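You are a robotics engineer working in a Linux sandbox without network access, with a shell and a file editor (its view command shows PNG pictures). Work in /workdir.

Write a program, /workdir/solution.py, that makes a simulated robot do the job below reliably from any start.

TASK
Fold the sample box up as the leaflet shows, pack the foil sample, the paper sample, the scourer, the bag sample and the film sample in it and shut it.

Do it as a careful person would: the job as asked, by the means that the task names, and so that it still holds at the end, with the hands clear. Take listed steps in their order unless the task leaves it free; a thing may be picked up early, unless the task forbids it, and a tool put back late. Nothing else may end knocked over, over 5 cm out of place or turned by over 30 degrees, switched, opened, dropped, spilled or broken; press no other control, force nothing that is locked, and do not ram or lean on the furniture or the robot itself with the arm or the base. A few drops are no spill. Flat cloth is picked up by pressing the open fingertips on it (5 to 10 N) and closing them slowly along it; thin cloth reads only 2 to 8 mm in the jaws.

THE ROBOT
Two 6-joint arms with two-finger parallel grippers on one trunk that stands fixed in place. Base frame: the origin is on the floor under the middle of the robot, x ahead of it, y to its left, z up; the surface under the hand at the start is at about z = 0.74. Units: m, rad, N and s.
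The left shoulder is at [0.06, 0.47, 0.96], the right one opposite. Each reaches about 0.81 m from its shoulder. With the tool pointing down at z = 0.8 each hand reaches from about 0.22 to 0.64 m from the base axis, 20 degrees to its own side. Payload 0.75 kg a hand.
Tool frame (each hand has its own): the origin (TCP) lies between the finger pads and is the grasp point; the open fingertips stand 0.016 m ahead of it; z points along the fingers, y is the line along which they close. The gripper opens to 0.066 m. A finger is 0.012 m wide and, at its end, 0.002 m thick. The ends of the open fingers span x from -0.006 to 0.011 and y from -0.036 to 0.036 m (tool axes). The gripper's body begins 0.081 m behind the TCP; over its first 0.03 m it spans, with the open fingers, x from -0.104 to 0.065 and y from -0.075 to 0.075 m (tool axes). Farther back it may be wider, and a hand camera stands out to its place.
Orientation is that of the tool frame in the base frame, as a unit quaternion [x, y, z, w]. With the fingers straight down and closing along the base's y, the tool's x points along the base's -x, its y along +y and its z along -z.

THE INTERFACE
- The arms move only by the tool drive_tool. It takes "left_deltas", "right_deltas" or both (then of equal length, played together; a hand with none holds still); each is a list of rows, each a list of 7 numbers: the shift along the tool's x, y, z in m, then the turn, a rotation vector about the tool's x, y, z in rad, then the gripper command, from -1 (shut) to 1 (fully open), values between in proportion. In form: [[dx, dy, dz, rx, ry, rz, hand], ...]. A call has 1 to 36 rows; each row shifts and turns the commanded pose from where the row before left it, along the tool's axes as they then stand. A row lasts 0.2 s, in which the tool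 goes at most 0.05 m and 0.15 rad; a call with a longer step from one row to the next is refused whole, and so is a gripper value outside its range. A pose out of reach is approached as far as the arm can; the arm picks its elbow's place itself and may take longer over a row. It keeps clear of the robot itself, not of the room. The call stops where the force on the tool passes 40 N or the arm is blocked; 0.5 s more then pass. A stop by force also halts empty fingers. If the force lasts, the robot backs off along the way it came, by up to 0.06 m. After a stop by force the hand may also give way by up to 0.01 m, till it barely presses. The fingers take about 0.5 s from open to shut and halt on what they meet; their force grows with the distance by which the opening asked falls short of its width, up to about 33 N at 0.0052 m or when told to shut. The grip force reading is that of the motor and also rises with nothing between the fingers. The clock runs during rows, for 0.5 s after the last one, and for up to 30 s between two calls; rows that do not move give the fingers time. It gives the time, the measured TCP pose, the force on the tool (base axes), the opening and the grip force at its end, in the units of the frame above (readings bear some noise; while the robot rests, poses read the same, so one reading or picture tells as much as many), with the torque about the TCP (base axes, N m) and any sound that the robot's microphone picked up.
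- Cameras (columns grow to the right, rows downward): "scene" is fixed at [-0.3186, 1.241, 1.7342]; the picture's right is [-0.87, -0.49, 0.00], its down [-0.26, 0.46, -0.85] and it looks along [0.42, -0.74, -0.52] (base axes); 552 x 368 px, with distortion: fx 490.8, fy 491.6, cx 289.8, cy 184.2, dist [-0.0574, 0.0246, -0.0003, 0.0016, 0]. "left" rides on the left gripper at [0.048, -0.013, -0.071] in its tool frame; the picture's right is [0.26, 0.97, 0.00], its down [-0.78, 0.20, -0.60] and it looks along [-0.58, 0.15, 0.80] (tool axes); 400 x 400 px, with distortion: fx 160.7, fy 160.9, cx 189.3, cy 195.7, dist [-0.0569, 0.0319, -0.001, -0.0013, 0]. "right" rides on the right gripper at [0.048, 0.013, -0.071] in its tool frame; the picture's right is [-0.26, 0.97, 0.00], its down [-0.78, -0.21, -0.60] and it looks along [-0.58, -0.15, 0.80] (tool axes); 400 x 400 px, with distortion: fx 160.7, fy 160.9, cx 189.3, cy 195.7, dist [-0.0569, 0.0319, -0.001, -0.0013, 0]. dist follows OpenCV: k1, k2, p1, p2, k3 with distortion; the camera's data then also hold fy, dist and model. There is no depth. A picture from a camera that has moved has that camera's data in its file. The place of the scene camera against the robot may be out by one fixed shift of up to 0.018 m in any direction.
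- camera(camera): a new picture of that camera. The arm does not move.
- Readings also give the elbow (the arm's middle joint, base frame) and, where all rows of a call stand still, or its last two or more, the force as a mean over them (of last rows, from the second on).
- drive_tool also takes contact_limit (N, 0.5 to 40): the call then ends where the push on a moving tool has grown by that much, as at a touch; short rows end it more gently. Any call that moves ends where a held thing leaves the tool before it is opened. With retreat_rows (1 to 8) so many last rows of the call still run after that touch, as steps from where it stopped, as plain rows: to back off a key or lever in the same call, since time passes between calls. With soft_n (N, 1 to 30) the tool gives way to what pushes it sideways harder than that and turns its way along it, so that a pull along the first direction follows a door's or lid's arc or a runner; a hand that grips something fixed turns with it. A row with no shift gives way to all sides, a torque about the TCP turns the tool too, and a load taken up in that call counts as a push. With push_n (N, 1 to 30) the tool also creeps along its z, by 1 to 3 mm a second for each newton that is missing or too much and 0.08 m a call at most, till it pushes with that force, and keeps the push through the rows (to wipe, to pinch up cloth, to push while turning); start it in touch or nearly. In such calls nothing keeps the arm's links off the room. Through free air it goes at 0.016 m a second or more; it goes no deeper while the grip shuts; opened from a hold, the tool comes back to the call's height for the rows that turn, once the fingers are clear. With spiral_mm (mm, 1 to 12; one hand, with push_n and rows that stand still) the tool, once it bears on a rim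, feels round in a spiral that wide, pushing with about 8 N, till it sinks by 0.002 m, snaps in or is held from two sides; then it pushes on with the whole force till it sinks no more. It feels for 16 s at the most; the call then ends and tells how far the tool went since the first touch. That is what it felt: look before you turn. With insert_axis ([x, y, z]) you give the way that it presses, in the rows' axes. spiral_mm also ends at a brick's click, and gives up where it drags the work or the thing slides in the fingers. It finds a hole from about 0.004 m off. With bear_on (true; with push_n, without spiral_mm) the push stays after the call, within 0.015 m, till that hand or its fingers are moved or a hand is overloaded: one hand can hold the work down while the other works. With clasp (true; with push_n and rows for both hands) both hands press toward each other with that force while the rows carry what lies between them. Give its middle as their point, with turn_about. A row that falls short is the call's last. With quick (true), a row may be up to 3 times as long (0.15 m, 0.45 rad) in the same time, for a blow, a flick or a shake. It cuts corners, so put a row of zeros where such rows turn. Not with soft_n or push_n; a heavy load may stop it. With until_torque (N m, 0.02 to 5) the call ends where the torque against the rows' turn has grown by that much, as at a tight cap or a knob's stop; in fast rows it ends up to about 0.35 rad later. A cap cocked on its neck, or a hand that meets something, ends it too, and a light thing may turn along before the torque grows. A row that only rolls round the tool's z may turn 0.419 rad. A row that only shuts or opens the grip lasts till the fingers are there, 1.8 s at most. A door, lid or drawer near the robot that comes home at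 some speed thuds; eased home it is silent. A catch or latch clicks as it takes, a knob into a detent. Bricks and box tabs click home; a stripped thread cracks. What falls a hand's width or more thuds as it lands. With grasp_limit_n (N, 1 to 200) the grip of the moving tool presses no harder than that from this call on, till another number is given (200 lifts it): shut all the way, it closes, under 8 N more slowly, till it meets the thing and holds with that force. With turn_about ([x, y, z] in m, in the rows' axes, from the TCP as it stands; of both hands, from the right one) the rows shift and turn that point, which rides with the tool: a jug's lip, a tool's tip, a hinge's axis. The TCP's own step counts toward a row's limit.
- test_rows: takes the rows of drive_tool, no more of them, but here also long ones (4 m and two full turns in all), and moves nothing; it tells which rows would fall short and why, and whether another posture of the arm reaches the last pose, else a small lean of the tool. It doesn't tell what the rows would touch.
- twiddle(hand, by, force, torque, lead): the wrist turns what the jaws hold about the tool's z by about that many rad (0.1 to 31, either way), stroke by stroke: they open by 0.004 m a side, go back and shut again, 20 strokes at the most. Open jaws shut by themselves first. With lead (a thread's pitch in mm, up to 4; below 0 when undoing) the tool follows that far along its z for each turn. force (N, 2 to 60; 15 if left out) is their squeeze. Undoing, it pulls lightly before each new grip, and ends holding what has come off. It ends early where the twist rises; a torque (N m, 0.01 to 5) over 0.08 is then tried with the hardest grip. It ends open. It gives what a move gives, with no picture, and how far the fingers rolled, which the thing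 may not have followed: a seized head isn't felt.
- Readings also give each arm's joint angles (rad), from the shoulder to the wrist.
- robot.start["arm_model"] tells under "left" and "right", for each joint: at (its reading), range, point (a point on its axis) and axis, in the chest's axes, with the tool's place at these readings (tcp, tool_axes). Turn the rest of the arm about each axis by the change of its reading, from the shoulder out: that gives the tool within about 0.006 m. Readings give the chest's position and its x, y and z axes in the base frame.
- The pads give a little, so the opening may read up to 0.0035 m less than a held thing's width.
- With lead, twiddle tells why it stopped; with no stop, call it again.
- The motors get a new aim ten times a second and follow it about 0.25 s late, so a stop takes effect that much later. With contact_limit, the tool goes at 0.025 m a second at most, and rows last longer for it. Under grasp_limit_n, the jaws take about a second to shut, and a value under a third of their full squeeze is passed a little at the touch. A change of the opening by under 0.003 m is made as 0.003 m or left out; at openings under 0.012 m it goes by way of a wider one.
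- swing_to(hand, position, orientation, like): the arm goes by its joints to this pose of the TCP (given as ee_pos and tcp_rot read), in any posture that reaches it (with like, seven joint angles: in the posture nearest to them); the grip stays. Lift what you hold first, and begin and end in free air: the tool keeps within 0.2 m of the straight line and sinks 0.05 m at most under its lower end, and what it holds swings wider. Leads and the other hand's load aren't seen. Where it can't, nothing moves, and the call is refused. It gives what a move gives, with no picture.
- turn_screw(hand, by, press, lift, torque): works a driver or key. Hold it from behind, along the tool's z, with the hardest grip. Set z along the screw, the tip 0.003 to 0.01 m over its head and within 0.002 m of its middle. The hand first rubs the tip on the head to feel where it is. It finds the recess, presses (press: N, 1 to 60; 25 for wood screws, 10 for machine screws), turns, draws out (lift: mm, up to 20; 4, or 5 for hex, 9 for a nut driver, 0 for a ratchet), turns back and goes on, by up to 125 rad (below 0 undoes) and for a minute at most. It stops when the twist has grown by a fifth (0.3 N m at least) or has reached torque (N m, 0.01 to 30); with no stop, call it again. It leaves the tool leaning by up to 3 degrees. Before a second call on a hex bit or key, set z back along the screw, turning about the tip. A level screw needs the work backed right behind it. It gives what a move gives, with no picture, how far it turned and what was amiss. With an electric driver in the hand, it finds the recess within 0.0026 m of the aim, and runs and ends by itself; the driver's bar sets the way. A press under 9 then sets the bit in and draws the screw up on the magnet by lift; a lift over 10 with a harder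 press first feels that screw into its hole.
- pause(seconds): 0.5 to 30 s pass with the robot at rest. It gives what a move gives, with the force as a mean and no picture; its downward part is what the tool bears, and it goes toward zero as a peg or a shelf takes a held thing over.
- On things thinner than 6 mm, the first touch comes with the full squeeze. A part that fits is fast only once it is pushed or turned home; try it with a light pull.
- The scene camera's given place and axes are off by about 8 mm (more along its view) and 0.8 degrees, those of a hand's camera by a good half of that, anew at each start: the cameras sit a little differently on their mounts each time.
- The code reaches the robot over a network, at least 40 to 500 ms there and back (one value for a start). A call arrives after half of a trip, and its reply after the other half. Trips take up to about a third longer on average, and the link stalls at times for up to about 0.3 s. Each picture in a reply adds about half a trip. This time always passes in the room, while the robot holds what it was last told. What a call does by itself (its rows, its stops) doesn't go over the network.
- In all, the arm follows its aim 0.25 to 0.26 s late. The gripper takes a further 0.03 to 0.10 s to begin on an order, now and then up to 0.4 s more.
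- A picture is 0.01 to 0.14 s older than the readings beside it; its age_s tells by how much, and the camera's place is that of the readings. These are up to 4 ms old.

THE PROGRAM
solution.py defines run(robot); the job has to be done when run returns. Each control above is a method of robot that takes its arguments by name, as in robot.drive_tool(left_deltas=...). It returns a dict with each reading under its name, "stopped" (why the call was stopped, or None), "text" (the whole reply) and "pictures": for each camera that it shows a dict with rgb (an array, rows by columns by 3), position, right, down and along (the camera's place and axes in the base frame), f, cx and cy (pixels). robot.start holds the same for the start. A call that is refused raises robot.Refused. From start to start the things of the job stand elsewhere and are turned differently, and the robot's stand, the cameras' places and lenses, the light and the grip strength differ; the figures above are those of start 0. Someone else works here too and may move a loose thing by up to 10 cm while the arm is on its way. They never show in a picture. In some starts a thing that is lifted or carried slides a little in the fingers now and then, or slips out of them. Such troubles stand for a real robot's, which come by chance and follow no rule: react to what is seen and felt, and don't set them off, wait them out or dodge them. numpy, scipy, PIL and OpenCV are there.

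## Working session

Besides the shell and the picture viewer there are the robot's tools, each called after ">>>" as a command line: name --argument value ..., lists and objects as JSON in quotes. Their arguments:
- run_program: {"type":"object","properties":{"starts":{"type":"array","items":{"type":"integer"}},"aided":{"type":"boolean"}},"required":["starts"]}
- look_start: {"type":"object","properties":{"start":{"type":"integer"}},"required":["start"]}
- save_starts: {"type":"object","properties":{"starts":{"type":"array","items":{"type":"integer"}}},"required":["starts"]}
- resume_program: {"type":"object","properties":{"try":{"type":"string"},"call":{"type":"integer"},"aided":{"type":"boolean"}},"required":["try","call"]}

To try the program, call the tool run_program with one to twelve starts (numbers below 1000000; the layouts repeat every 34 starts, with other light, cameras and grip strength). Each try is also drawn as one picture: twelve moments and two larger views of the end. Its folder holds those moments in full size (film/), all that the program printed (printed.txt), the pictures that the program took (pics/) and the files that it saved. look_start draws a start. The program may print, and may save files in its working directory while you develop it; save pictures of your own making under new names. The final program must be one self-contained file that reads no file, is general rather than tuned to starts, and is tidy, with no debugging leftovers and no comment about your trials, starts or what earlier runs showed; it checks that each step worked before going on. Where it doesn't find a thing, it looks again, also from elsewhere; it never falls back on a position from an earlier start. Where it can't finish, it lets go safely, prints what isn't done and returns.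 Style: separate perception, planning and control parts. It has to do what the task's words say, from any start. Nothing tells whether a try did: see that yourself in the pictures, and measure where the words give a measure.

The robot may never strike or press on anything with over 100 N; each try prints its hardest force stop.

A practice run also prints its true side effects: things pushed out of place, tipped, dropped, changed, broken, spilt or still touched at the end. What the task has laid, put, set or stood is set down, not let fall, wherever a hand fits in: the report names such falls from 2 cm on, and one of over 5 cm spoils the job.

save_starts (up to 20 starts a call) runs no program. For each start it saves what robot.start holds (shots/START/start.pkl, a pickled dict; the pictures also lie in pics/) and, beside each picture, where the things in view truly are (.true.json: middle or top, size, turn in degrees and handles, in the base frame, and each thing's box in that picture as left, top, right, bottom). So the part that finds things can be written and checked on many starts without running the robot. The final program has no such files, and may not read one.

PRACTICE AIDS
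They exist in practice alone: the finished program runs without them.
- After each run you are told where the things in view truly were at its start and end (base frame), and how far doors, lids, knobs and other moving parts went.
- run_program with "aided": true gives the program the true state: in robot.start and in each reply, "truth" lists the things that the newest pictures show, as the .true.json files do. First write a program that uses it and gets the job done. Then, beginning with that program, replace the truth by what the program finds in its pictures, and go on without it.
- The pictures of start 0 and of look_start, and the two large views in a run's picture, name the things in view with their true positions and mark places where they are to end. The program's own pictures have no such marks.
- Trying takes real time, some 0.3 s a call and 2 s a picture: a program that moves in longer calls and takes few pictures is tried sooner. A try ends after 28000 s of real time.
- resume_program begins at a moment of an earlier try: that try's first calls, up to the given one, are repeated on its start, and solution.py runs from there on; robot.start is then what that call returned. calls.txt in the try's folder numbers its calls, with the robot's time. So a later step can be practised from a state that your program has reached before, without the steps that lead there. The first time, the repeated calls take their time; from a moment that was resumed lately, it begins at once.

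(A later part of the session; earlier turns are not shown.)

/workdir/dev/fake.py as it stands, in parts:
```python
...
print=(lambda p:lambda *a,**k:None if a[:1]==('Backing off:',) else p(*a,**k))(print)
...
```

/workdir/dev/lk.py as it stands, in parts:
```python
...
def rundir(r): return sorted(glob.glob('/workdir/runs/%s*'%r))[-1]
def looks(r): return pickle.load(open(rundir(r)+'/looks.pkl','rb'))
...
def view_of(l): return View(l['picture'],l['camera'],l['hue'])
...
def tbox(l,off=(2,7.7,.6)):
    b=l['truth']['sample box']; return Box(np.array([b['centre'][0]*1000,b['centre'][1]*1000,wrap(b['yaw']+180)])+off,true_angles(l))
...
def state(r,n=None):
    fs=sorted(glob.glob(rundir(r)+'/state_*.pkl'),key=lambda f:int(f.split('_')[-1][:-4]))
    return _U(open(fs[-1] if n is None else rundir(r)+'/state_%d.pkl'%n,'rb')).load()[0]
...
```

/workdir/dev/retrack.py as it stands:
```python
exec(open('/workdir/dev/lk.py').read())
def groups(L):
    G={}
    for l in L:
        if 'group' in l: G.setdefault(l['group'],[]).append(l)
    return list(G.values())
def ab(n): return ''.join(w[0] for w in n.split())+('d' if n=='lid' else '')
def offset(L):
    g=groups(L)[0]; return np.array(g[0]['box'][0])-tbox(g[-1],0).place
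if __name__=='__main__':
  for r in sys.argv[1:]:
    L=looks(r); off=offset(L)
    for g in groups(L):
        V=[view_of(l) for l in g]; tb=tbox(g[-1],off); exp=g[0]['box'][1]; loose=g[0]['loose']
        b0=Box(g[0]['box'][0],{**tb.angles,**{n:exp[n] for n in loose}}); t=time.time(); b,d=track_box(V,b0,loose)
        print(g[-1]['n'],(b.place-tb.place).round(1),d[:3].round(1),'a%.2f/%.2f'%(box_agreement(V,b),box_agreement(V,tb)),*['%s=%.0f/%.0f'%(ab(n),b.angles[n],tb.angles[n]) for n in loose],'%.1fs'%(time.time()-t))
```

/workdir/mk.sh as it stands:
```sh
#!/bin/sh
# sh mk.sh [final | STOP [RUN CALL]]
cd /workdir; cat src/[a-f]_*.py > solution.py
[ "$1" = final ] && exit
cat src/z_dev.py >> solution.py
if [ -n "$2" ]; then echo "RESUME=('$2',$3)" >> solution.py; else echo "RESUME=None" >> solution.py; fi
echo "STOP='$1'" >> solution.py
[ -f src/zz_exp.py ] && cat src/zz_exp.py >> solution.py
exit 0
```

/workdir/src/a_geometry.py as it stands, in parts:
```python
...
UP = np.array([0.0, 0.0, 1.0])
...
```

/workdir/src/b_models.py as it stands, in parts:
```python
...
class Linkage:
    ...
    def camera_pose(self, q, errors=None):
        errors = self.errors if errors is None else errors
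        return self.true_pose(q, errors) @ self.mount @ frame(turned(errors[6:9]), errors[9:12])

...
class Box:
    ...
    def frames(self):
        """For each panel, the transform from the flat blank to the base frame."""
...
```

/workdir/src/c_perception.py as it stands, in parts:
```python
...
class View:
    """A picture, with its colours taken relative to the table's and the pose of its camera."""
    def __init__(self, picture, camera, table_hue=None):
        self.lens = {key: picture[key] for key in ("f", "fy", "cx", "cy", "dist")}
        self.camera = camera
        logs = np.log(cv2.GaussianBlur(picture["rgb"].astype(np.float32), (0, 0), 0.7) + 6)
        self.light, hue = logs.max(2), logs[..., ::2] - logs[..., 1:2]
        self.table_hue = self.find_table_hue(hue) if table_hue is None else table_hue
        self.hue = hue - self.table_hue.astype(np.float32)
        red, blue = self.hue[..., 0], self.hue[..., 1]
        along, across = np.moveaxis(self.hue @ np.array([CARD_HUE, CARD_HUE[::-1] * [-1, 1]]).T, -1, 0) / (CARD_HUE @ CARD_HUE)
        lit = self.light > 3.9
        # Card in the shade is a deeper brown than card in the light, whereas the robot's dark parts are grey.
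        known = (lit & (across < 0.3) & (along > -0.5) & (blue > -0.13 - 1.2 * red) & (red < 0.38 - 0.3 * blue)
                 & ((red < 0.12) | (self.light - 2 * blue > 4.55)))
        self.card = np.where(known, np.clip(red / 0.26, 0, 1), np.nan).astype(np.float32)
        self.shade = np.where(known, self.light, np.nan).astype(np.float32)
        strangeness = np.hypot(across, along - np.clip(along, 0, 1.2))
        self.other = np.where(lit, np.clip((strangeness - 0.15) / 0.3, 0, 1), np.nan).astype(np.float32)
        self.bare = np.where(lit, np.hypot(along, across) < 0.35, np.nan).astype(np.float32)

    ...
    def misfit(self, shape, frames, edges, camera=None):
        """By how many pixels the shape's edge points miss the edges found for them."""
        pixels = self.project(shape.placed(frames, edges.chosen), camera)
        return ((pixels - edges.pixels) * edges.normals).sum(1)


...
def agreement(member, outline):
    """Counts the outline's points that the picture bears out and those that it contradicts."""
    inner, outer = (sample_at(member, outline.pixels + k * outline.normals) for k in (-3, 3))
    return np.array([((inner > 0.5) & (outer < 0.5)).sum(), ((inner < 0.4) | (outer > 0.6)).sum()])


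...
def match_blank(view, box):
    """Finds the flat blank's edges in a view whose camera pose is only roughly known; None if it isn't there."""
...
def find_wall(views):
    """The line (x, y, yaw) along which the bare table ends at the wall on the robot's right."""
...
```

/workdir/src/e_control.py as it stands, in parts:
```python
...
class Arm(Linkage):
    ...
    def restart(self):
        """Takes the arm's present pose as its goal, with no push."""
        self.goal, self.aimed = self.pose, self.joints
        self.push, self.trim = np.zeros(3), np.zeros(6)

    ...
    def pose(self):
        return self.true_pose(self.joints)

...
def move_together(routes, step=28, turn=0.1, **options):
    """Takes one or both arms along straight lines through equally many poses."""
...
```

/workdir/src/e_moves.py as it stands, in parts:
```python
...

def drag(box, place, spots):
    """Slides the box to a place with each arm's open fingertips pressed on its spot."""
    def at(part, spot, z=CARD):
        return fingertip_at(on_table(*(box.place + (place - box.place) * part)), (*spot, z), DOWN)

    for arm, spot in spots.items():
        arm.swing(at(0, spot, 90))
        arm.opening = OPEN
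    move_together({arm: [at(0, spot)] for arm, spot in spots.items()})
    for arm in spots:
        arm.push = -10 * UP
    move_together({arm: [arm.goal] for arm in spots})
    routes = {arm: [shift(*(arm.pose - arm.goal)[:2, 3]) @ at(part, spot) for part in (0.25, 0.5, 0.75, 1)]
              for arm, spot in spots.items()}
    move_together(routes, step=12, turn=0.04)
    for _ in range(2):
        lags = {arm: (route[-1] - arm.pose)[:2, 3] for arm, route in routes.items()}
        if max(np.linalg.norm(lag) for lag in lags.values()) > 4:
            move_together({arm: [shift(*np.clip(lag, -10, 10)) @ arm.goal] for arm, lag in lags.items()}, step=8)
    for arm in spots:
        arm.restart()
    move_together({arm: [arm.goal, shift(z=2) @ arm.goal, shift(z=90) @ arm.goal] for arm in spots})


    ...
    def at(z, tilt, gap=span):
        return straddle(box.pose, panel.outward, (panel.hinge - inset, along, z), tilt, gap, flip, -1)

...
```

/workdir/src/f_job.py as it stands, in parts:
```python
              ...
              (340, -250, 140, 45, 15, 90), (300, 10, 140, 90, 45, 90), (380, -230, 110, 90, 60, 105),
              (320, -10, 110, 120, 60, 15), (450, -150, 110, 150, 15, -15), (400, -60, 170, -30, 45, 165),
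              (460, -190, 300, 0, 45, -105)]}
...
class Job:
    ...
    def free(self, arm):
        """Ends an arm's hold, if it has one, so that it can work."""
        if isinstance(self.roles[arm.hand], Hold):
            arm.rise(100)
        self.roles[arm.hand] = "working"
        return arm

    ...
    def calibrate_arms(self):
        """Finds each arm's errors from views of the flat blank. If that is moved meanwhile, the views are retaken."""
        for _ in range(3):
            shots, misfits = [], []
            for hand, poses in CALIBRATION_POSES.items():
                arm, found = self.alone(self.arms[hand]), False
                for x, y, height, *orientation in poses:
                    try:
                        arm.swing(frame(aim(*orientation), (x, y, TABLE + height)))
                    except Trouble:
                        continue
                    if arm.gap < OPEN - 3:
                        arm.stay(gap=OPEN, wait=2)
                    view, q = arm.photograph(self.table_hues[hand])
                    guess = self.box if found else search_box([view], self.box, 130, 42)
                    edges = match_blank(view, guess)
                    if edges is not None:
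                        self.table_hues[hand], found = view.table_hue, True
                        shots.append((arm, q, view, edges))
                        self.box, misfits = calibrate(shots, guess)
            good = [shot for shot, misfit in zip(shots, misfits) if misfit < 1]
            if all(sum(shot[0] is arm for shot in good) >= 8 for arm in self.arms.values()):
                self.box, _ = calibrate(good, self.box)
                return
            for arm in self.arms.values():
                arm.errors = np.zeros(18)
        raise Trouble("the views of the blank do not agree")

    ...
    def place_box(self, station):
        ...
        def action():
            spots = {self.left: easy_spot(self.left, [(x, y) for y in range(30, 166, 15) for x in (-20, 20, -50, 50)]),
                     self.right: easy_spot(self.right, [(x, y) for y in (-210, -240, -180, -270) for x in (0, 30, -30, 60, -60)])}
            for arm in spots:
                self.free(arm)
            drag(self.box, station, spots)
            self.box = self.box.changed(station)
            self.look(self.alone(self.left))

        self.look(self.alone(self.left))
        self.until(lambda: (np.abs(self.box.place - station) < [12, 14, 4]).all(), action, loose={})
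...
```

View /workdir/tmp/a.png

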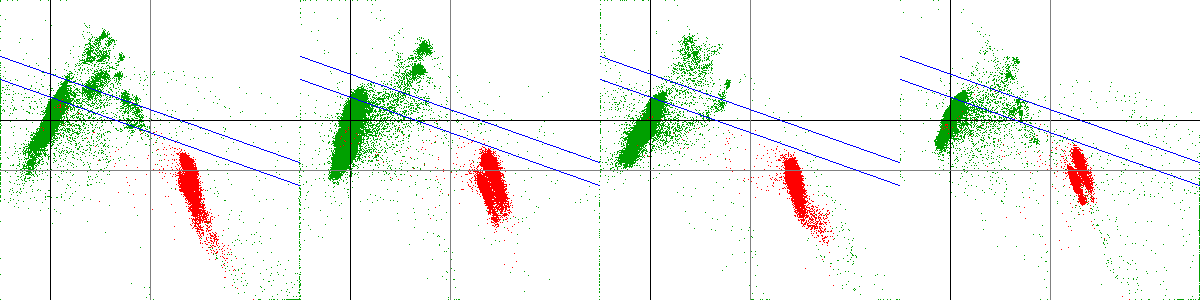

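```bash
cd /workdir; python3 - <<'EOF'
p='src/c_perception.py'; s=open(p).read()
s=s.replace('''        known = (lit & (across < 0.3) & (along > -0.5) & (blue > -0.13 - 1.2 * red) & (red < 0.38 - 0.3 * blue)
                 & ((red < 0.12) | (self.light - 2 * blue > 4.55)))''','''        known = (lit & (blue < np.maximum(0.12 - 0.7 * red, -0.02)) & (blue > np.minimum(-0.13 - 1.2 * red, -0.18))
                 & (red > -0.1) & (red < 0.38 - 0.3 * blue) & ((red < 0.12) | (self.light - 2 * blue > 4.55)))''')
s=s.replace("self.bare = np.where(lit, np.hypot(along, across) < 0.35, np.nan)","self.bare = np.where(lit, known & (red < 0.07), np.nan)")
s=s.replace("((inner < 0.4) | (outer > 0.6))","((inner < 0.4) | (outer > 0.8))")
open(p,'w').write(s)
p='src/f_job.py'; s=open(p).read()
s=s.replace("for shot in good) >= 8 for","for shot in good) >= 7 for")
s=s.replace('''                self.roles[arm.hand] = "working"
                arm.restart()''','''                self.roles[arm.hand], arm.carrying = "working", False
                arm.restart()''')
open(p,'w').write(s)
p='src/e_moves.py'; s=open(p).read()
s=s.replace('''    for arm in spots:
        arm.push = -10 * UP
    move_together({arm: [arm.goal] for arm in spots})
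''','''    for arm in spots:
        arm.push = -press * UP
    move_together({arm: [arm.goal] for arm in spots})
    for arm, spot in spots.items():
        way = (at(1, spot) - at(0, spot))[:3, 3]
        arm.push += 0.35 * press * way / (np.linalg.norm(way) + 5)
''').replace("def drag(box, place, spots):","def drag(box, place, spots, press=16):")
open(p,'w').write(s)
EOF
cat > tmp/t.py <<'EOF'
exec(open('/workdir/dev/lk.py').read())
for r in ('089_start43','089_start39','089_start48','088'):
  L=looks(r); job=state(r); off=np.array(state(r,int(min(int(f.split('_')[-1][:-4]) for f in glob.glob(rundir(r)+'/state_*')))).box.place)-tbox(L[3],0).place
  o=[]
  for i,l in enumerate(L[:20]):
    arm=job.arms[l['hand']]; v=View(l['picture'],arm.camera_pose(l['q']),job.table_hues[l['hand']]); b=tbox(l,off)
    e=match_blank(v,b); o.append('-' if e is None else '%.2f'%np.percentile(np.abs(v.misfit(b.shape,b.frames(),e)),75))
  print(*o, find_wall([view_of(l) for l in L if l['step']=='find the samples' and l['hand']=='right']))
EOF
python3 tmp/t.py; python3 dev/retrack.py 088 | awk '{print $0}' | cut -c1-110 | sed -n '3,4p;10,11p'; python3 dev/dry2.py 8; sh mk.sh ''
```

```text
0.26 0.33 0.25 0.29 0.26 0.29 0.43 0.25 0.22 0.36 0.33 0.50 0.26 0.22 0.27 0.31 0.27 - 0.30 0.27 (450, -648, 0)
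0.26 0.39 0.25 0.32 0.40 0.36 0.25 0.28 0.25 0.38 0.37 0.56 0.24 0.42 0.34 0.32 0.24 5.13 0.49 0.41 (450, -636, 0)
0.38 0.28 0.29 0.30 0.36 0.23 0.27 0.28 0.25 0.50 0.28 0.51 0.29 0.47 0.25 0.19 - 0.49 0.27 0.32 (450, -696, 0)
0.28 0.34 0.28 0.26 0.37 0.42 0.38 0.30 0.24 0.45 0.27 0.44 0.22 0.32 0.24 0.28 0.17 0.19 0.45 0.37 (450, -690, 2)
84 [ 0.3 -0.5 -0.1] [0.4 0.4 0.1] a0.99/0.99 fs=17/17 0.1s
102 [ 1.7 -1.4 -0.2] [0.5 0.7 0.1] a0.98/0.96 fs=89/87 ffe=-35/-36 fbe=-36/-36 0.2s
178 [-0.3  0.3  0.7] [0.3 0.4 0.1] a0.99/0.99 ns=13/17 0.1s
195 [0.3 0.7 0.8] [0.3 0.4 0.1] a0.98/0.94 ns=87/86 nfe=-37/-37 nbe=-35/-37 0.2s
8 t841 calls 530 cpu 6 fo>4.4 pa>1.6 sc>3.7 ba>1.6 fi>1.3
fold up the far side | swing<box_views<look<fold_side | apart left 27 [8] 1
```

```bash
cd /workdir; sed -i 's/(450, -150, 110, 150, 15, -15)/(450, -150, 170, 150, 15, -15)/' src/f_job.py; sh mk.sh ''; cat > dev/o.sh <<'EOF'
# show out.txt of the last N runs, last K lines each
for d in $(ls -d /workdir/runs/* | tail -${1:-1}); do echo "== $(basename $d)"; tail -${2:-200} $d/out.txt | sed 's/ (the readings are.*//; s/; the commanded pose.*//; s/\[[-0-9., ]*\] e(/e(/' | cut -c1-170; done
EOF
```

```text
(no output)
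```

>>> run_program --starts '[42,39,43,34,36]' --aided true

```text
start 42: the program ran to its end; ended at 610 s after 325 calls; force stops 1, the hardest at 42 N; side effects: none; picture: runs/090_start42/film.png
truly, at the start (base frame, m): sample box middle [0.435, 0.021, 0.741], turned -179.0 degrees; foil sample middle [0.352, 0.297, 0.751], turned -5.0 degrees; sample box inside top [0.435, 0.019, 0.743], turned -179.0 degrees; paper sample middle [0.37, 0.386, 0.751], turned -163.0 degrees; scourer middle [0.618, -0.522, 0.751], turned 153.0 degrees; bag sample middle [0.338, -0.469, 0.753], turned 20.0 degrees; film sample middle [0.549, -0.414, 0.753], turned 32.0 degrees; sample box right lid wing middle [0.311, -0.213, 0.741], turned to 0.0 degrees (shut 90.0, open 0.0); sample box lid middle [0.437, -0.208, 0.741], turned to 0.0 degrees (shut 90.0, open 0.0); sample box right side middle [0.298, 0.019, 0.741], turned to 0.0 degrees (shut 90.0, open 0.0); sample box right front ear middle [0.297, 0.134, 0.741], turned to -0.0 degrees (shut 90.0, open 0.0); sample box lid flap middle [0.439, -0.315, 0.741], turned to 0.0 degrees (shut 90.0, open 0.0); sample box right back ear middle [0.3, -0.096, 0.741], turned to 0.0 degrees (shut 90.0, open 0.0); sample box back wall middle [0.436, -0.096, 0.741], turned to -0.0 degrees (shut 90.0, open 0.0); sample box front wall middle [0.433, 0.137, 0.741], turned to -0.0 degrees (shut 90.0, open 0.0); sample box wall top middle [0.433, 0.168, 0.741], turned to -0.0 degrees (shut 90.0, open 0.0)
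truly, at the end (base frame, m): sample box middle [0.416, 0.017, 0.742], turned 174.0 degrees; foil sample middle [0.352, 0.297, 0.751], turned -5.0 degrees; sample box inside top [0.415, 0.016, 0.743], turned 174.0 degrees; paper sample middle [0.37, 0.386, 0.751], turned -163.0 degrees; scourer middle [0.618, -0.522, 0.751], turned 153.0 degrees; bag sample middle [0.338, -0.469, 0.753], turned 20.0 degrees; film sample middle [0.549, -0.414, 0.753], turned 32.0 degrees; sample box lid flap middle [0.38, -0.316, 0.742], turned to 0.0 degrees (shut 90.0, open 0.0); sample box inner wall middle [0.428, 0.137, 0.813], turned to 60.0 degrees (shut 90.0, open 0.0); sample box lid middle [0.391, -0.21, 0.741], turned to 0.0 degrees (shut 90.0, open 0.0); sample box wall top middle [0.429, 0.144, 0.785], turned to 1.1 degrees (shut 90.0, open 0.0); sample box right lid wing middle [0.266, -0.2, 0.742], turned to 0.1 degrees (shut 90.0, open 0.0); sample box right front ear middle [0.338, 0.111, 0.775], turned to 91.3 degrees (shut 90.0, open 0.0); sample box front wall middle [0.427, 0.124, 0.762], turned to 48.5 degrees (shut 90.0, open 0.0); sample box left lid wing middle [0.516, -0.226, 0.742], turned to 0.1 degrees (shut 90.0, open 0.0); sample box back wall middle [0.403, -0.099, 0.742], turned to -0.0 degrees (shut 90.0, open 0.0)
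truly, parts that move: sample box right lid wing turns from 90 (shut) to 0 (open) degrees: 0 at the start, 0 to 0.1 on the way, 0.1 at the end; sample box lid turns from 90 (shut) to 0 (open) degrees: 0 at the start, -0.1 to 0 on the way, 0 at the end; sample box right side turns from 90 (shut) to 0 (open) degrees: 0 at the start, 0 to 159.2 on the way, 76.8 at the end; sample box right front ear turns from 90 (shut) to 0 (open) degrees: -0 at the start, -71.4 to 168.5 on the way, 91.3 at the end; sample box lid flap turns from 90 (shut) to 0 (open) degrees: 0 at the start, 0 to 0 on the way, 0 at the end; sample box right back ear turns from 90 (shut) to 0 (open) degrees: 0 at the start, -71.4 to 159.5 on the way, 86.5 at the end; sample box back wall turns from 90 (shut) to 0 (open) degrees: -0 at the start, -0 to 0.6 on the way, -0 at the end; sample box front wall turns from 90 (shut) to 0 (open) degrees: -0 at the start, -0.1 to 92.9 on the way, 48.5 at the end
Backing off: stopped in row 3 (left hand): the force on the tool passed its limit at 42 N (the readings are from after the stop); the commanded pose is now the measured one

start 39: the program ran to its end; ended at 619 s after 367 calls; force stops 1, the hardest at 40 N; side effects: none; picture: runs/090_start39/film.png
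truly, at the start (base frame, m): sample box middle [0.42, 0.037, 0.741], turned 172.0 degrees; foil sample middle [0.319, 0.341, 0.751], turned -172.0 degrees; sample box inside top [0.42, 0.036, 0.743], turned 172.0 degrees; paper sample middle [0.504, 0.359, 0.751], turned 148.0 degrees; scourer middle [0.405, -0.513, 0.751], turned 54.0 degrees; bag sample middle [0.277, -0.415, 0.753], turned -35.0 degrees; film sample middle [0.542, -0.348, 0.753], turned 24.0 degrees; sample box lid flap middle [0.371, -0.294, 0.741], turned to 0.0 degrees (shut 90.0, open 0.0); sample box lid middle [0.386, -0.188, 0.741], turned to 0.0 degrees (shut 90.0, open 0.0); sample box right side middle [0.285, 0.057, 0.741], turned to 0.0 degrees (shut 90.0, open 0.0); sample box right front ear middle [0.302, 0.171, 0.741], turned to -0.0 degrees (shut 90.0, open 0.0); sample box front wall middle [0.437, 0.153, 0.741], turned to -0.0 degrees (shut 90.0, open 0.0); sample box left lid wing middle [0.511, -0.21, 0.741], turned to 0.0 degrees (shut 90.0, open 0.0); sample box wall top middle [0.441, 0.183, 0.741], turned to -0.0 degrees (shut 90.0, open 0.0); sample box inner wall middle [0.446, 0.213, 0.741], turned to -0.0 degrees (shut 90.0, open 0.0); sample box right lid wing middle [0.261, -0.173, 0.741], turned to 0.0 degrees (shut 90.0, open 0.0)
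truly, at the end (base frame, m): sample box middle [0.418, 0.006, 0.742], turned 173.0 degrees; foil sample middle [0.319, 0.341, 0.751], turned -172.0 degrees; sample box inside top [0.418, 0.004, 0.743], turned 173.0 degrees; paper sample middle [0.504, 0.359, 0.751], turned 148.0 degrees; scourer middle [0.405, -0.513, 0.751], turned 54.0 degrees; bag sample middle [0.314, -0.55, 0.753], turned -61.0 degrees; film sample middle [0.471, -0.411, 0.753], turned -1.0 degrees; sample box lid flap middle [0.378, -0.327, 0.742], turned to 0.0 degrees (shut 90.0, open 0.0); sample box lid middle [0.39, -0.221, 0.741], turned to -0.0 degrees (shut 90.0, open 0.0); sample box inner wall middle [0.433, 0.128, 0.814], turned to 56.1 degrees (shut 90.0, open 0.0); sample box wall top middle [0.433, 0.133, 0.785], turned to 0.9 degrees (shut 90.0, open 0.0); sample box right lid wing middle [0.265, -0.209, 0.742], turned to 0.1 degrees (shut 90.0, open 0.0); sample box left lid wing middle [0.515, -0.24, 0.742], turned to 0.1 degrees (shut 90.0, open 0.0); sample box right front ear middle [0.343, 0.099, 0.774], turned to 94.1 degrees (shut 90.0, open 0.0); sample box front wall middle [0.431, 0.112, 0.762], turned to 48.4 degrees (shut 90.0, open 0.0); sample box back wall middle [0.404, -0.11, 0.741], turned to -0.0 degrees (shut 90.0, open 0.0)
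truly, parts that move: sample box lid flap turns from 90 (shut) to 0 (open) degrees: 0 at the start, 0 to 0 on the way, 0 at the end; sample box lid turns from 90 (shut) to 0 (open) degrees: 0 at the start, -0.1 to 0 on the way, -0 at the end; sample box right side turns from 90 (shut) to 0 (open) degrees: 0 at the start, 0 to 158.3 on the way, 78.9 at the end; sample box right front ear turns from 90 (shut) to 0 (open) degrees: -0 at the start, -67.2 to 169.5 on the way, 94.1 at the end; sample box front wall turns from 90 (shut) to 0 (open) degrees: -0 at the start, -0.1 to 92.5 on the way, 48.4 at the end; sample box left lid wing turns from 90 (shut) to 0 (open) degrees: 0 at the start, 0 to 0.1 on the way, 0.1 at the end; sample box wall top turns from 90 (shut) to 0 (open) degrees: -0 at the start, -0.3 to 11.5 on the way, 0.9 at the end; sample box inner wall turns from 90 (shut) to 0 (open) degrees: -0 at the start, -0 to 110.1 on the way, 56.1 at the end
Backing off: stopped in row 3 (left hand): the force on the tool passed its limit at 40 N (the readings are from after the stop); the commanded pose is now the measured one

start 43: the program ran to its end; ended at 684 s after 414 calls; force stops 1, the hardest at 45 N; side effects: none; picture: runs/090_start43/film.png
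truly, at the start (base frame, m): sample box middle [0.411, 0.014, 0.741], turned 150.0 degrees; foil sample middle [0.361, 0.324, 0.751], turned 128.0 degrees; sample box inside top [0.41, 0.012, 0.743], turned 150.0 degrees; paper sample middle [0.702, 0.248, 0.751], turned -119.0 degrees; scourer middle [0.424, -0.505, 0.751], turned -111.0 degrees; bag sample middle [0.341, -0.37, 0.753], turned 3.0 degrees; film sample middle [0.523, -0.39, 0.753], turned 21.0 degrees; sample box right side middle [0.293, 0.082, 0.741], turned to 0.0 degrees (shut 90.0, open 0.0); sample box left lid wing middle [0.404, -0.25, 0.741], turned to 0.0 degrees (shut 90.0, open 0.0); sample box right back ear middle [0.235, -0.018, 0.741], turned to 0.0 degrees (shut 90.0, open 0.0); sample box lid middle [0.297, -0.184, 0.741], turned to -0.0 degrees (shut 90.0, open 0.0); sample box lid flap middle [0.243, -0.277, 0.741], turned to 0.0 degrees (shut 90.0, open 0.0); sample box right front ear middle [0.351, 0.182, 0.741], turned to -0.0 degrees (shut 90.0, open 0.0); sample box back wall middle [0.353, -0.087, 0.741], turned to -0.0 degrees (shut 90.0, open 0.0); sample box left back ear middle [0.472, -0.154, 0.741], turned to 0.0 degrees (shut 90.0, open 0.0); sample box front wall middle [0.47, 0.115, 0.741], turned to -0.0 degrees (shut 90.0, open 0.0)
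truly, at the end (base frame, m): sample box middle [0.417, 0.007, 0.742], turned 175.0 degrees; foil sample middle [0.422, 0.343, 0.751], turned 120.0 degrees; sample box inside top [0.417, 0.005, 0.743], turned 175.0 degrees; paper sample middle [0.702, 0.248, 0.751], turned -119.0 degrees; scourer middle [0.424, -0.505, 0.751], turned -111.0 degrees; bag sample middle [0.364, -0.434, 0.753], turned 31.0 degrees; film sample middle [0.501, -0.524, 0.753], turned 61.0 degrees; sample box lid flap middle [0.388, -0.327, 0.742], turned to 0.0 degrees (shut 90.0, open 0.0); sample box lid middle [0.398, -0.221, 0.741], turned to -0.0 degrees (shut 90.0, open 0.0); sample box inner wall middle [0.428, 0.126, 0.814], turned to 59.3 degrees (shut 90.0, open 0.0); sample box right lid wing middle [0.272, -0.213, 0.742], turned to 0.1 degrees (shut 90.0, open 0.0); sample box wall top middle [0.429, 0.133, 0.786], turned to 1.0 degrees (shut 90.0, open 0.0); sample box left lid wing middle [0.523, -0.235, 0.742], turned to 0.1 degrees (shut 90.0, open 0.0); sample box right front ear middle [0.337, 0.098, 0.776], turned to 93.8 degrees (shut 90.0, open 0.0); sample box front wall middle [0.427, 0.113, 0.763], turned to 49.7 degrees (shut 90.0, open 0.0); sample box back wall middle [0.407, -0.11, 0.742], turned to 0.0 degrees (shut 90.0, open 0.0)
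truly, parts that move: sample box right side turns from 90 (shut) to 0 (open) degrees: 0 at the start, 0 to 159.5 on the way, 74.9 at the end; sample box left lid wing turns from 90 (shut) to 0 (open) degrees: 0 at the start, 0 to 0.1 on the way, 0.1 at the end; sample box right back ear turns from 90 (shut) to 0 (open) degrees: 0 at the start, -71.8 to 160.9 on the way, 84.5 at the end; sample box lid turns from 90 (shut) to 0 (open) degrees: -0 at the start, -0.1 to -0 on the way, -0 at the end; sample box lid flap turns from 90 (shut) to 0 (open) degrees: 0 at the start, 0 to 0 on the way, 0 at the end; sample box right front ear turns from 90 (shut) to 0 (open) degrees: -0 at the start, -71.9 to 168.1 on the way, 93.8 at the end; sample box back wall turns from 90 (shut) to 0 (open) degrees: -0 at the start, -0 to 0.8 on the way, 0 at the end; sample box left back ear turns from 90 (shut) to 0 (open) degrees: 0 at the start, -72 to 153.9 on the way, 80.1 at the end
Backing off: stopped in row 3 (left hand): the force on the tool passed its limit at 45 N (the readings are from after the stop); the commanded pose is now the measured one

start 34: the program ran to its end; ended at 486 s after 305 calls; force stops 0; side effects: none; picture: runs/090_start34/film.png
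truly, at the start (base frame, m): sample box middle [0.411, 0.006, 0.741], turned -156.0 degrees; foil sample middle [0.556, 0.268, 0.751], turned 87.0 degrees; sample box inside top [0.411, 0.005, 0.743], turned -156.0 degrees; paper sample middle [0.346, 0.368, 0.751], turned -34.0 degrees; scourer middle [0.46, -0.527, 0.751], turned -113.0 degrees; bag sample middle [0.34, -0.399, 0.753], turned 0.0 degrees; film sample middle [0.501, -0.401, 0.753], turned -14.0 degrees; sample box right lid wing middle [0.39, -0.257, 0.741], turned to 0.0 degrees (shut 90.0, open 0.0); sample box lid flap middle [0.547, -0.3, 0.741], turned to 0.0 degrees (shut 90.0, open 0.0); sample box lid middle [0.503, -0.202, 0.741], turned to 0.0 degrees (shut 90.0, open 0.0); sample box right back ear middle [0.333, -0.154, 0.741], turned to 0.0 degrees (shut 90.0, open 0.0); sample box right front ear middle [0.239, 0.056, 0.741], turned to -0.0 degrees (shut 90.0, open 0.0); sample box back wall middle [0.458, -0.1, 0.741], turned to -0.0 degrees (shut 90.0, open 0.0); sample box right side middle [0.286, -0.049, 0.741], turned to 0.0 degrees (shut 90.0, open 0.0); sample box front wall middle [0.363, 0.113, 0.741], turned to -0.0 degrees (shut 90.0, open 0.0); sample box wall top middle [0.35, 0.141, 0.741], turned to -0.0 degrees (shut 90.0, open 0.0)
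truly, at the end (base frame, m): sample box middle [0.397, 0.038, 0.742], turned -179.0 degrees; foil sample middle [0.48, 0.35, 0.751], turned 90.0 degrees; sample box inside top [0.397, 0.036, 0.743], turned -179.0 degrees; paper sample middle [0.346, 0.368, 0.751], turned -34.0 degrees; scourer middle [0.46, -0.527, 0.751], turned -113.0 degrees; bag sample middle [0.34, -0.399, 0.753], turned 0.0 degrees; film sample middle [0.501, -0.401, 0.753], turned -14.0 degrees; sample box right back ear middle [0.263, -0.08, 0.742], turned to 0.1 degrees (shut 90.0, open 0.0); sample box back wall middle [0.4, -0.079, 0.742], turned to 0.0 degrees (shut 90.0, open 0.0); sample box right side middle [0.261, 0.035, 0.742], turned to 0.0 degrees (shut 90.0, open 0.0); sample box left back ear middle [0.479, -0.051, 0.769], turned to 81.0 degrees (shut 90.0, open 0.0); sample box right lid wing middle [0.276, -0.196, 0.742], turned to 0.1 degrees (shut 90.0, open 0.0); sample box lid middle [0.402, -0.19, 0.741], turned to -0.0 degrees (shut 90.0, open 0.0); sample box inner wall middle [0.393, 0.216, 0.742], turned to -0.0 degrees (shut 90.0, open 0.0); sample box wall top middle [0.394, 0.186, 0.742], turned to -0.0 degrees (shut 90.0, open 0.0); sample box left side middle [0.506, 0.04, 0.769], turned to 89.4 degrees (shut 90.0, open 0.0)
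truly, parts that move: sample box right lid wing turns from 90 (shut) to 0 (open) degrees: 0 at the start, 0 to 0.1 on the way, 0.1 at the end; sample box lid flap turns from 90 (shut) to 0 (open) degrees: 0 at the start, 0 to 0.1 on the way, 0.1 at the end; sample box lid turns from 90 (shut) to 0 (open) degrees: 0 at the start, 0 to 0 on the way, -0 at the end; sample box right back ear turns from 90 (shut) to 0 (open) degrees: 0 at the start, 0 to 0.1 on the way, 0.1 at the end; sample box right front ear turns from 90 (shut) to 0 (open) degrees: -0 at the start, -0 to -0 on the way, 0 at the end; sample box back wall turns from 90 (shut) to 0 (open) degrees: -0 at the start, -0 to -0 on the way, 0 at the end; sample box right side turns from 90 (shut) to 0 (open) degrees: 0 at the start, 0 to 0.1 on the way, 0 at the end; sample box front wall turns from 90 (shut) to 0 (open) degrees: -0 at the start, -0 to -0 on the way, 0 at the end
Backing off: left hand out of reach, approached as far as the arm can: row 1 (row 1: the arm would meet the robot's body; short by 0.013 m and 0.035 rad)

start 36: the program ran to its end; ended at 519 s after 351 calls; force stops 2, the hardest at 40 N; side effects: none; picture: runs/090_start36/film.png
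truly, at the start (base frame, m): sample box middle [0.392, 0.086, 0.741], turned 163.0 degrees; foil sample middle [0.501, 0.388, 0.751], turned 111.0 degrees; sample box inside top [0.391, 0.084, 0.743], turned 163.0 degrees; paper sample middle [0.678, 0.3, 0.751], turned 80.0 degrees; scourer middle [0.605, -0.472, 0.751], turned -37.0 degrees; bag sample middle [0.425, -0.301, 0.753], turned 14.0 degrees; film sample middle [0.582, -0.354, 0.753], turned 24.0 degrees; sample box left lid wing middle [0.445, -0.173, 0.741], turned to 0.0 degrees (shut 90.0, open 0.0); sample box lid flap middle [0.294, -0.235, 0.741], turned to 0.0 degrees (shut 90.0, open 0.0); sample box lid middle [0.325, -0.133, 0.741], turned to 0.0 degrees (shut 90.0, open 0.0); sample box left back ear middle [0.489, -0.064, 0.741], turned to 0.0 degrees (shut 90.0, open 0.0); sample box right side middle [0.261, 0.125, 0.741], turned to 0.0 degrees (shut 90.0, open 0.0); sample box right back ear middle [0.228, 0.015, 0.741], turned to 0.0 degrees (shut 90.0, open 0.0); sample box back wall middle [0.358, -0.026, 0.741], turned to -0.0 degrees (shut 90.0, open 0.0); sample box right front ear middle [0.295, 0.235, 0.741], turned to -0.0 degrees (shut 90.0, open 0.0); sample box front wall middle [0.426, 0.197, 0.741], turned to -0.0 degrees (shut 90.0, open 0.0)
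truly, at the end (base frame, m): sample box middle [0.432, -0.005, 0.742], turned 170.0 degrees; foil sample middle [0.501, 0.388, 0.751], turned 111.0 degrees; sample box inside top [0.432, -0.007, 0.743], turned 170.0 degrees; paper sample middle [0.678, 0.3, 0.751], turned 80.0 degrees; scourer middle [0.605, -0.472, 0.751], turned -37.0 degrees; bag sample middle [0.452, -0.515, 0.753], turned 29.0 degrees; film sample middle [0.457, -0.44, 0.753], turned 29.0 degrees; sample box lid flap middle [0.374, -0.335, 0.742], turned to 0.0 degrees (shut 90.0, open 0.0); sample box lid middle [0.392, -0.23, 0.741], turned to -0.0 degrees (shut 90.0, open 0.0); sample box right lid wing middle [0.268, -0.211, 0.742], turned to 0.1 degrees (shut 90.0, open 0.0); sample box inner wall middle [0.454, 0.115, 0.814], turned to 57.7 degrees (shut 90.0, open 0.0); sample box left lid wing middle [0.516, -0.255, 0.742], turned to 0.1 degrees (shut 90.0, open 0.0); sample box wall top middle [0.455, 0.121, 0.785], turned to 1.4 degrees (shut 90.0, open 0.0); sample box right front ear middle [0.364, 0.098, 0.774], turned to 82.6 degrees (shut 90.0, open 0.0); sample box back wall middle [0.412, -0.12, 0.741], turned to -0.0 degrees (shut 90.0, open 0.0); sample box front wall middle [0.451, 0.101, 0.762], turned to 48.6 degrees (shut 90.0, open 0.0)
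truly, parts that move: sample box left lid wing turns from 90 (shut) to 0 (open) degrees: 0 at the start, 0 to 0.1 on the way, 0.1 at the end; sample box lid flap turns from 90 (shut) to 0 (open) degrees: 0 at the start, 0 to 0 on the way, 0 at the end; sample box lid turns from 90 (shut) to 0 (open) degrees: 0 at the start, 0 to 0 on the way, -0 at the end; sample box left back ear turns from 90 (shut) to 0 (open) degrees: 0 at the start, -73.8 to 155.6 on the way, 78.6 at the end; sample box right side turns from 90 (shut) to 0 (open) degrees: 0 at the start, 0 to 144.7 on the way, 79.2 at the end; sample box right back ear turns from 90 (shut) to 0 (open) degrees: 0 at the start, -22.6 to 156.1 on the way, 81.4 at the end; sample box back wall turns from 90 (shut) to 0 (open) degrees: -0 at the start, -0 to 0.1 on the way, -0 at the end; sample box right front ear turns from 90 (shut) to 0 (open) degrees: -0 at the start, -22.6 to 158.3 on the way, 82.6 at the end
Backing off: stopped in row 3 (left hand): the force on the tool passed its limit at 40 N (the readings are from after the stop); the commanded pose is now the measured one
Backing off: stopped in row 4 (left hand): the force on the tool passed its limit at 40 N (the readings are from after the stop); the commanded pose is now the measured one
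```

```bash
cd /workdir; sh dev/o.sh 5 | grep -v "^[0-9]* #\|cal \[\|sc\["
```

```text
== 090_start34
  #63 pick_up foil sample  g33.1
  #78 t119 e(-2 -4 0.1) a0.99 
  #90 t140 e(-2 -4 -0.3) a0.99 
  #102 t160 e(-2 -3 0.2) a0.99 
  #115 t180 e(-2 -4 -0.4) a0.99 
  #126 t198 e(-1 -4 -0.1) a0.99 
  #140 t221 e(-2 -4 0.3) a0.99 fs=3/4
  #154 t244 e(-2 -4 0.3) a0.98 fs=12/12
  #172 t273 e(0 -4 -0.3) a0.98 fs=92/89 ffe=-34/-37 fbe=-38/-37
  #185 t298 e(-1 -3 0.3) a0.97 fs=90/89 ffe=81/82
  #204 t334 e(0 -4 0.1) a0.98 fs=92/90 fbe=82/81
  #211 t343 e(-0 -2 0.0) a0.99 
  #222 t362 e(-1 -3 -0.4) a0.99 
  #234 t381 e(-1 -3 -0.0) a0.99 
  #247 t400 e(-0 -4 0.4) a0.99 ns=2/0
  #260 t420 e(-1 -3 -0.4) a0.99 ns=2/0
  #274 t442 e(-1 -3 -0.1) a0.99 ns=2/0
  #287 t462 e(-0 -3 0.0) a0.99 ns=1/0
  #292 STOP left hand out of reach, approached as far as the arm can: row 1 (row 1: the arm would meet the robot's body; short by 0.013 m and 
 ! Backing off: left hand out of reach, approached as far as the arm can: row 1 (row 1: the arm would meet the robot's body; short by 0.013 m and 0.035 rad)
  #304 t485 e(-0 -3 0.2) a0.99 ns=2/0
FAILED left hand out of reach, approached as far as the arm can: row 1 (row 1: the arm would meet the robot's body; short by 0.013 m and 0.035 rad)
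end #305 t485 fw=0 wt=-0 iw=-0 bw=0 ld=-0 f=0 fs=89 ffe=82 fbe=81 fw=0 ns=0 nfe=0 nbe=0 nw=0
== 090_start36
  #64 pick_up film sample  g25.5
  #85 pick_up bag sample  g24.9
  #101 t133 e(-2 3 0.7) a0.98 
  #113 t151 e(-2 3 0.8) a0.98 
  #125 t167 e(-1 3 1.1) a0.98 
  #138 t186 e(-1 3 0.7) a0.98 fs=-1/0
  #153 t209 e(-1 3 0.5) a0.99 fs=18/17
  #171 t234 e(1 2 0.7) a0.99 fs=89/87 ffe=-34/-36 fbe=-36/-36
  #184 t257 e(-0 3 0.1) a0.95 fs=88/87 ffe=80/81 ~fbe=-36/-31
  #203 t288 e(0 1 0.4) a0.98 fs=89/88 fbe=82/81
  #210 t296 e(-0 3 0.5) a0.98 
  #221 t312 e(-1 4 0.2) a0.99 
  #236 t332 e(-1 4 0.5) a0.99 ns=17/15
  #246 STOP stopped in row 3 (left hand): the force on the tool passed its limit at 40 N
 ! Backing off: stopped in row 3 (left hand): the force on the tool passed its limit at 40 N
  #261 t368 e(-0 3 0.6) a0.99 ns=77/79 nfe=0/-7 nbe=-0/-7
  #277 t398 e(-1 4 0.7) a0.97 ns=79/79 nfe=83/83 ~nbe=-0/-7
  #296 t432 e(1 2 0.1) a0.97 ns=78/79 nbe=81/82
  #314 t458 e(0 5 0.3) a0.99 iw=14/14
  #327 t480 e(0 4 0.9) a0.98 iw=60/57
  #337 t496 e(1 5 0.9) a0.94 fw=21/20 iw=57/57 ~fs=89/84
  #344 STOP stopped in row 4 (left hand): the force on the tool passed its limit at 40 N
 ! Backing off: stopped in row 4 (left hand): the force on the tool passed its limit at 40 N
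FAILED stopped in row 4 (left hand): the force on the tool passed its limit at 40 N
end #351 t519 fw=49 wt=1 iw=58 bw=-0 ld=-0 f=0 fs=81 ffe=81 fbe=79 fw=0 ns=79 nfe=83 nbe=81 nw=0
== 090_start39
  #64 pick_up film sample  g25.4
  #85 pick_up bag sample  g25.1
  #101 t154 e(2 8 0.3) a0.99 
  #114 t175 e(2 7 0.9) a0.99 
  #126 t193 e(2 7 1.1) a0.96 
  #141 t219 e(2 6 1.0) a0.99 fs=20/19
  #159 t247 e(4 5 0.8) a0.96 fs=90/88 ffe=-33/-35 fbe=-35/-35
  #172 t272 e(2 7 0.6) a0.98 fs=89/88 ffe=81/81
  #191 t306 e(4 5 0.1) a0.98 fs=90/88 fbe=81/81
  #198 t315 e(3 7 0.2) a0.99 
  #209 t333 e(3 8 0.4) a0.99 
  #224 t355 e(3 7 0.3) a0.99 ns=14/14
  #241 t382 e(2 8 0.3) a0.96 ns=84/84 nfe=-33/-33 nbe=-32/-33
  #254 t409 e(3 8 1.1) a0.97 ns=84/85 nfe=4/84
  #267 t434 e(3 8 1.1) a0.95 ns=80/81 nfe=8/92
  #280 t460 e(3 8 1.2) a0.97 ns=81/81 nfe=93/94
  #299 t498 e(4 5 0.8) a0.95 ~ffe=81/76 ns=83/85 nbe=8/84
  #312 t523 e(4 5 0.7) a0.95 ~ffe=81/76 ns=72/74 nbe=85/85
  #330 t552 e(3 8 1.0) a0.99 iw=14/14 ~ffe=81/76
  #343 t576 e(3 8 0.8) a0.99 iw=58/56 ~ffe=81/76
  #353 t593 e(4 9 0.9) a0.94 fw=21/19 iw=56/56 ~fs=90/82
  #360 STOP stopped in row 3 (left hand): the force on the tool passed its limit at 40 N
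 ! Backing off: stopped in row 3 (left hand): the force on the tool passed its limit at 40 N
FAILED stopped in row 3 (left hand): the force on the tool passed its limit at 40 N
end #367 t619 fw=48 wt=1 iw=56 bw=-0 ld=-0 f=0 fs=79 ffe=81 fbe=80 fw=0 ns=79 nfe=94 nbe=84 nw=0
== 090_start42
  #57 t97 e(1 7 0.6) a0.99 
  #70 t120 e(1 6 1.0) a0.99 
  #85 t148 e(1 6 1.0) a0.99 fs=19/18
  #103 t179 e(4 5 0.4) a0.97 fs=92/88 ffe=-34/-36 fbe=-37/-36
  #116 t206 e(2 5 1.3) a0.98 fs=90/89 ffe=83/83
  #135 t244 e(3 4 1.1) a0.95 fs=90/89 fbe=83/82
  #142 t255 e(1 7 1.1) a0.99 
  #154 t276 e(2 8 0.9) a0.99 
  #167 t297 e(2 8 1.0) a0.99 ns=-1/0
  #180 t318 e(2 8 1.2) a0.99 ns=-1/0
  #195 t345 e(2 8 0.8) a0.99 ns=17/16
  #212 t376 e(2 7 0.6) a0.97 ns=87/87 nfe=-33/-35 nbe=-33/-35
  #225 t405 e(2 7 0.7) a0.96 ns=88/88 nfe=-0/84
  #238 t434 e(2 7 0.7) a0.97 ns=82/82 nfe=91/92
  #257 t475 e(2 6 1.5) a0.99 ~ffe=83/75 ns=88/88 nbe=6/84
  #270 t502 e(3 5 1.4) a0.98 ~ffe=83/75 ns=72/73 nbe=87/87
  #288 t536 e(2 8 0.7) a0.99 iw=16/16 ~ffe=83/75
  #301 t563 e(2 8 1.4) a0.97 iw=62/59 ~ffe=83/75
  #311 t581 e(3 8 0.7) a0.96 fw=22/21 iw=60/60 ~fs=90/82
  #318 STOP stopped in row 3 (left hand): the force on the tool passed its limit at 42 N
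 ! Backing off: stopped in row 3 (left hand): the force on the tool passed its limit at 42 N
FAILED stopped in row 3 (left hand): the force on the tool passed its limit at 42 N
end #325 t609 fw=48 wt=1 iw=60 bw=-0 ld=0 f=0 fs=81 ffe=83 fbe=82 fw=0 ns=77 nfe=91 nbe=86 nw=0
== 090_start43
  #64 pick_up film sample  g25.5
  #85 pick_up bag sample  g25.1
  #107 pick_up foil sample  g33.1
  #122 t185 e(-2 -1 -0.1) a0.99 
  #135 t207 e(-3 -0 0.4) a0.99 
  #147 t224 e(-3 0 0.3) a0.99 
  #159 t242 e(-3 -0 -0.5) a0.99 
  #173 t265 e(-2 -0 -0.1) a0.98 fs=6/6
  #188 t290 e(-2 -0 0.3) a0.99 fs=21/21
  #206 t317 e(0 -2 -0.3) a0.98 fs=90/87 ffe=-32/-35 fbe=-36/-35
  #219 t342 e(-1 -0 0.4) a0.94 fs=88/87 ffe=80/81 ~fbe=-36/-31
  #238 t375 e(-0 -1 0.3) a0.97 fs=89/88 fbe=82/81
  #245 t384 e(-2 -0 0.4) a0.98 
  #256 t401 e(-2 0 0.3) a0.99 
  #271 t424 e(-3 -0 -0.3) a0.99 ns=15/14
  #288 t450 e(-2 -1 -0.3) a0.97 ns=85/85 nfe=-32/-34 nbe=-33/-34
  #301 t477 e(-2 -0 -0.4) a0.96 ns=85/86 nfe=2/83
  #314 t502 e(-2 -0 -0.5) a0.97 ns=81/82 nfe=10/91
  #327 t527 e(-2 -0 -0.4) a0.98 ns=82/82 nfe=93/94
  #346 t565 e(-1 -2 -0.1) a0.99 ns=85/86 nbe=6/84
  #359 t589 e(-1 -3 -0.1) a0.97 ns=70/71 nbe=86/85
  #377 t618 e(-2 0 -0.1) a0.99 iw=15/14
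  #390 t642 e(-1 0 -0.3) a0.97 iw=61/59
  #400 t659 e(-1 0 0.1) a0.93 fw=22/21 iw=61/59
  #407 STOP stopped in row 3 (left hand): the force on the tool passed its limit at 45 N
 ! Backing off: stopped in row 3 (left hand): the force on the tool passed its limit at 45 N
FAILED stopped in row 3 (left hand): the force on the tool passed its limit at 45 N
end #414 t684 fw=50 wt=1 iw=59 bw=0 ld=-0 f=0 fs=78 ffe=82 fbe=80 fw=0 ns=75 nfe=94 nbe=84 nw=0
```

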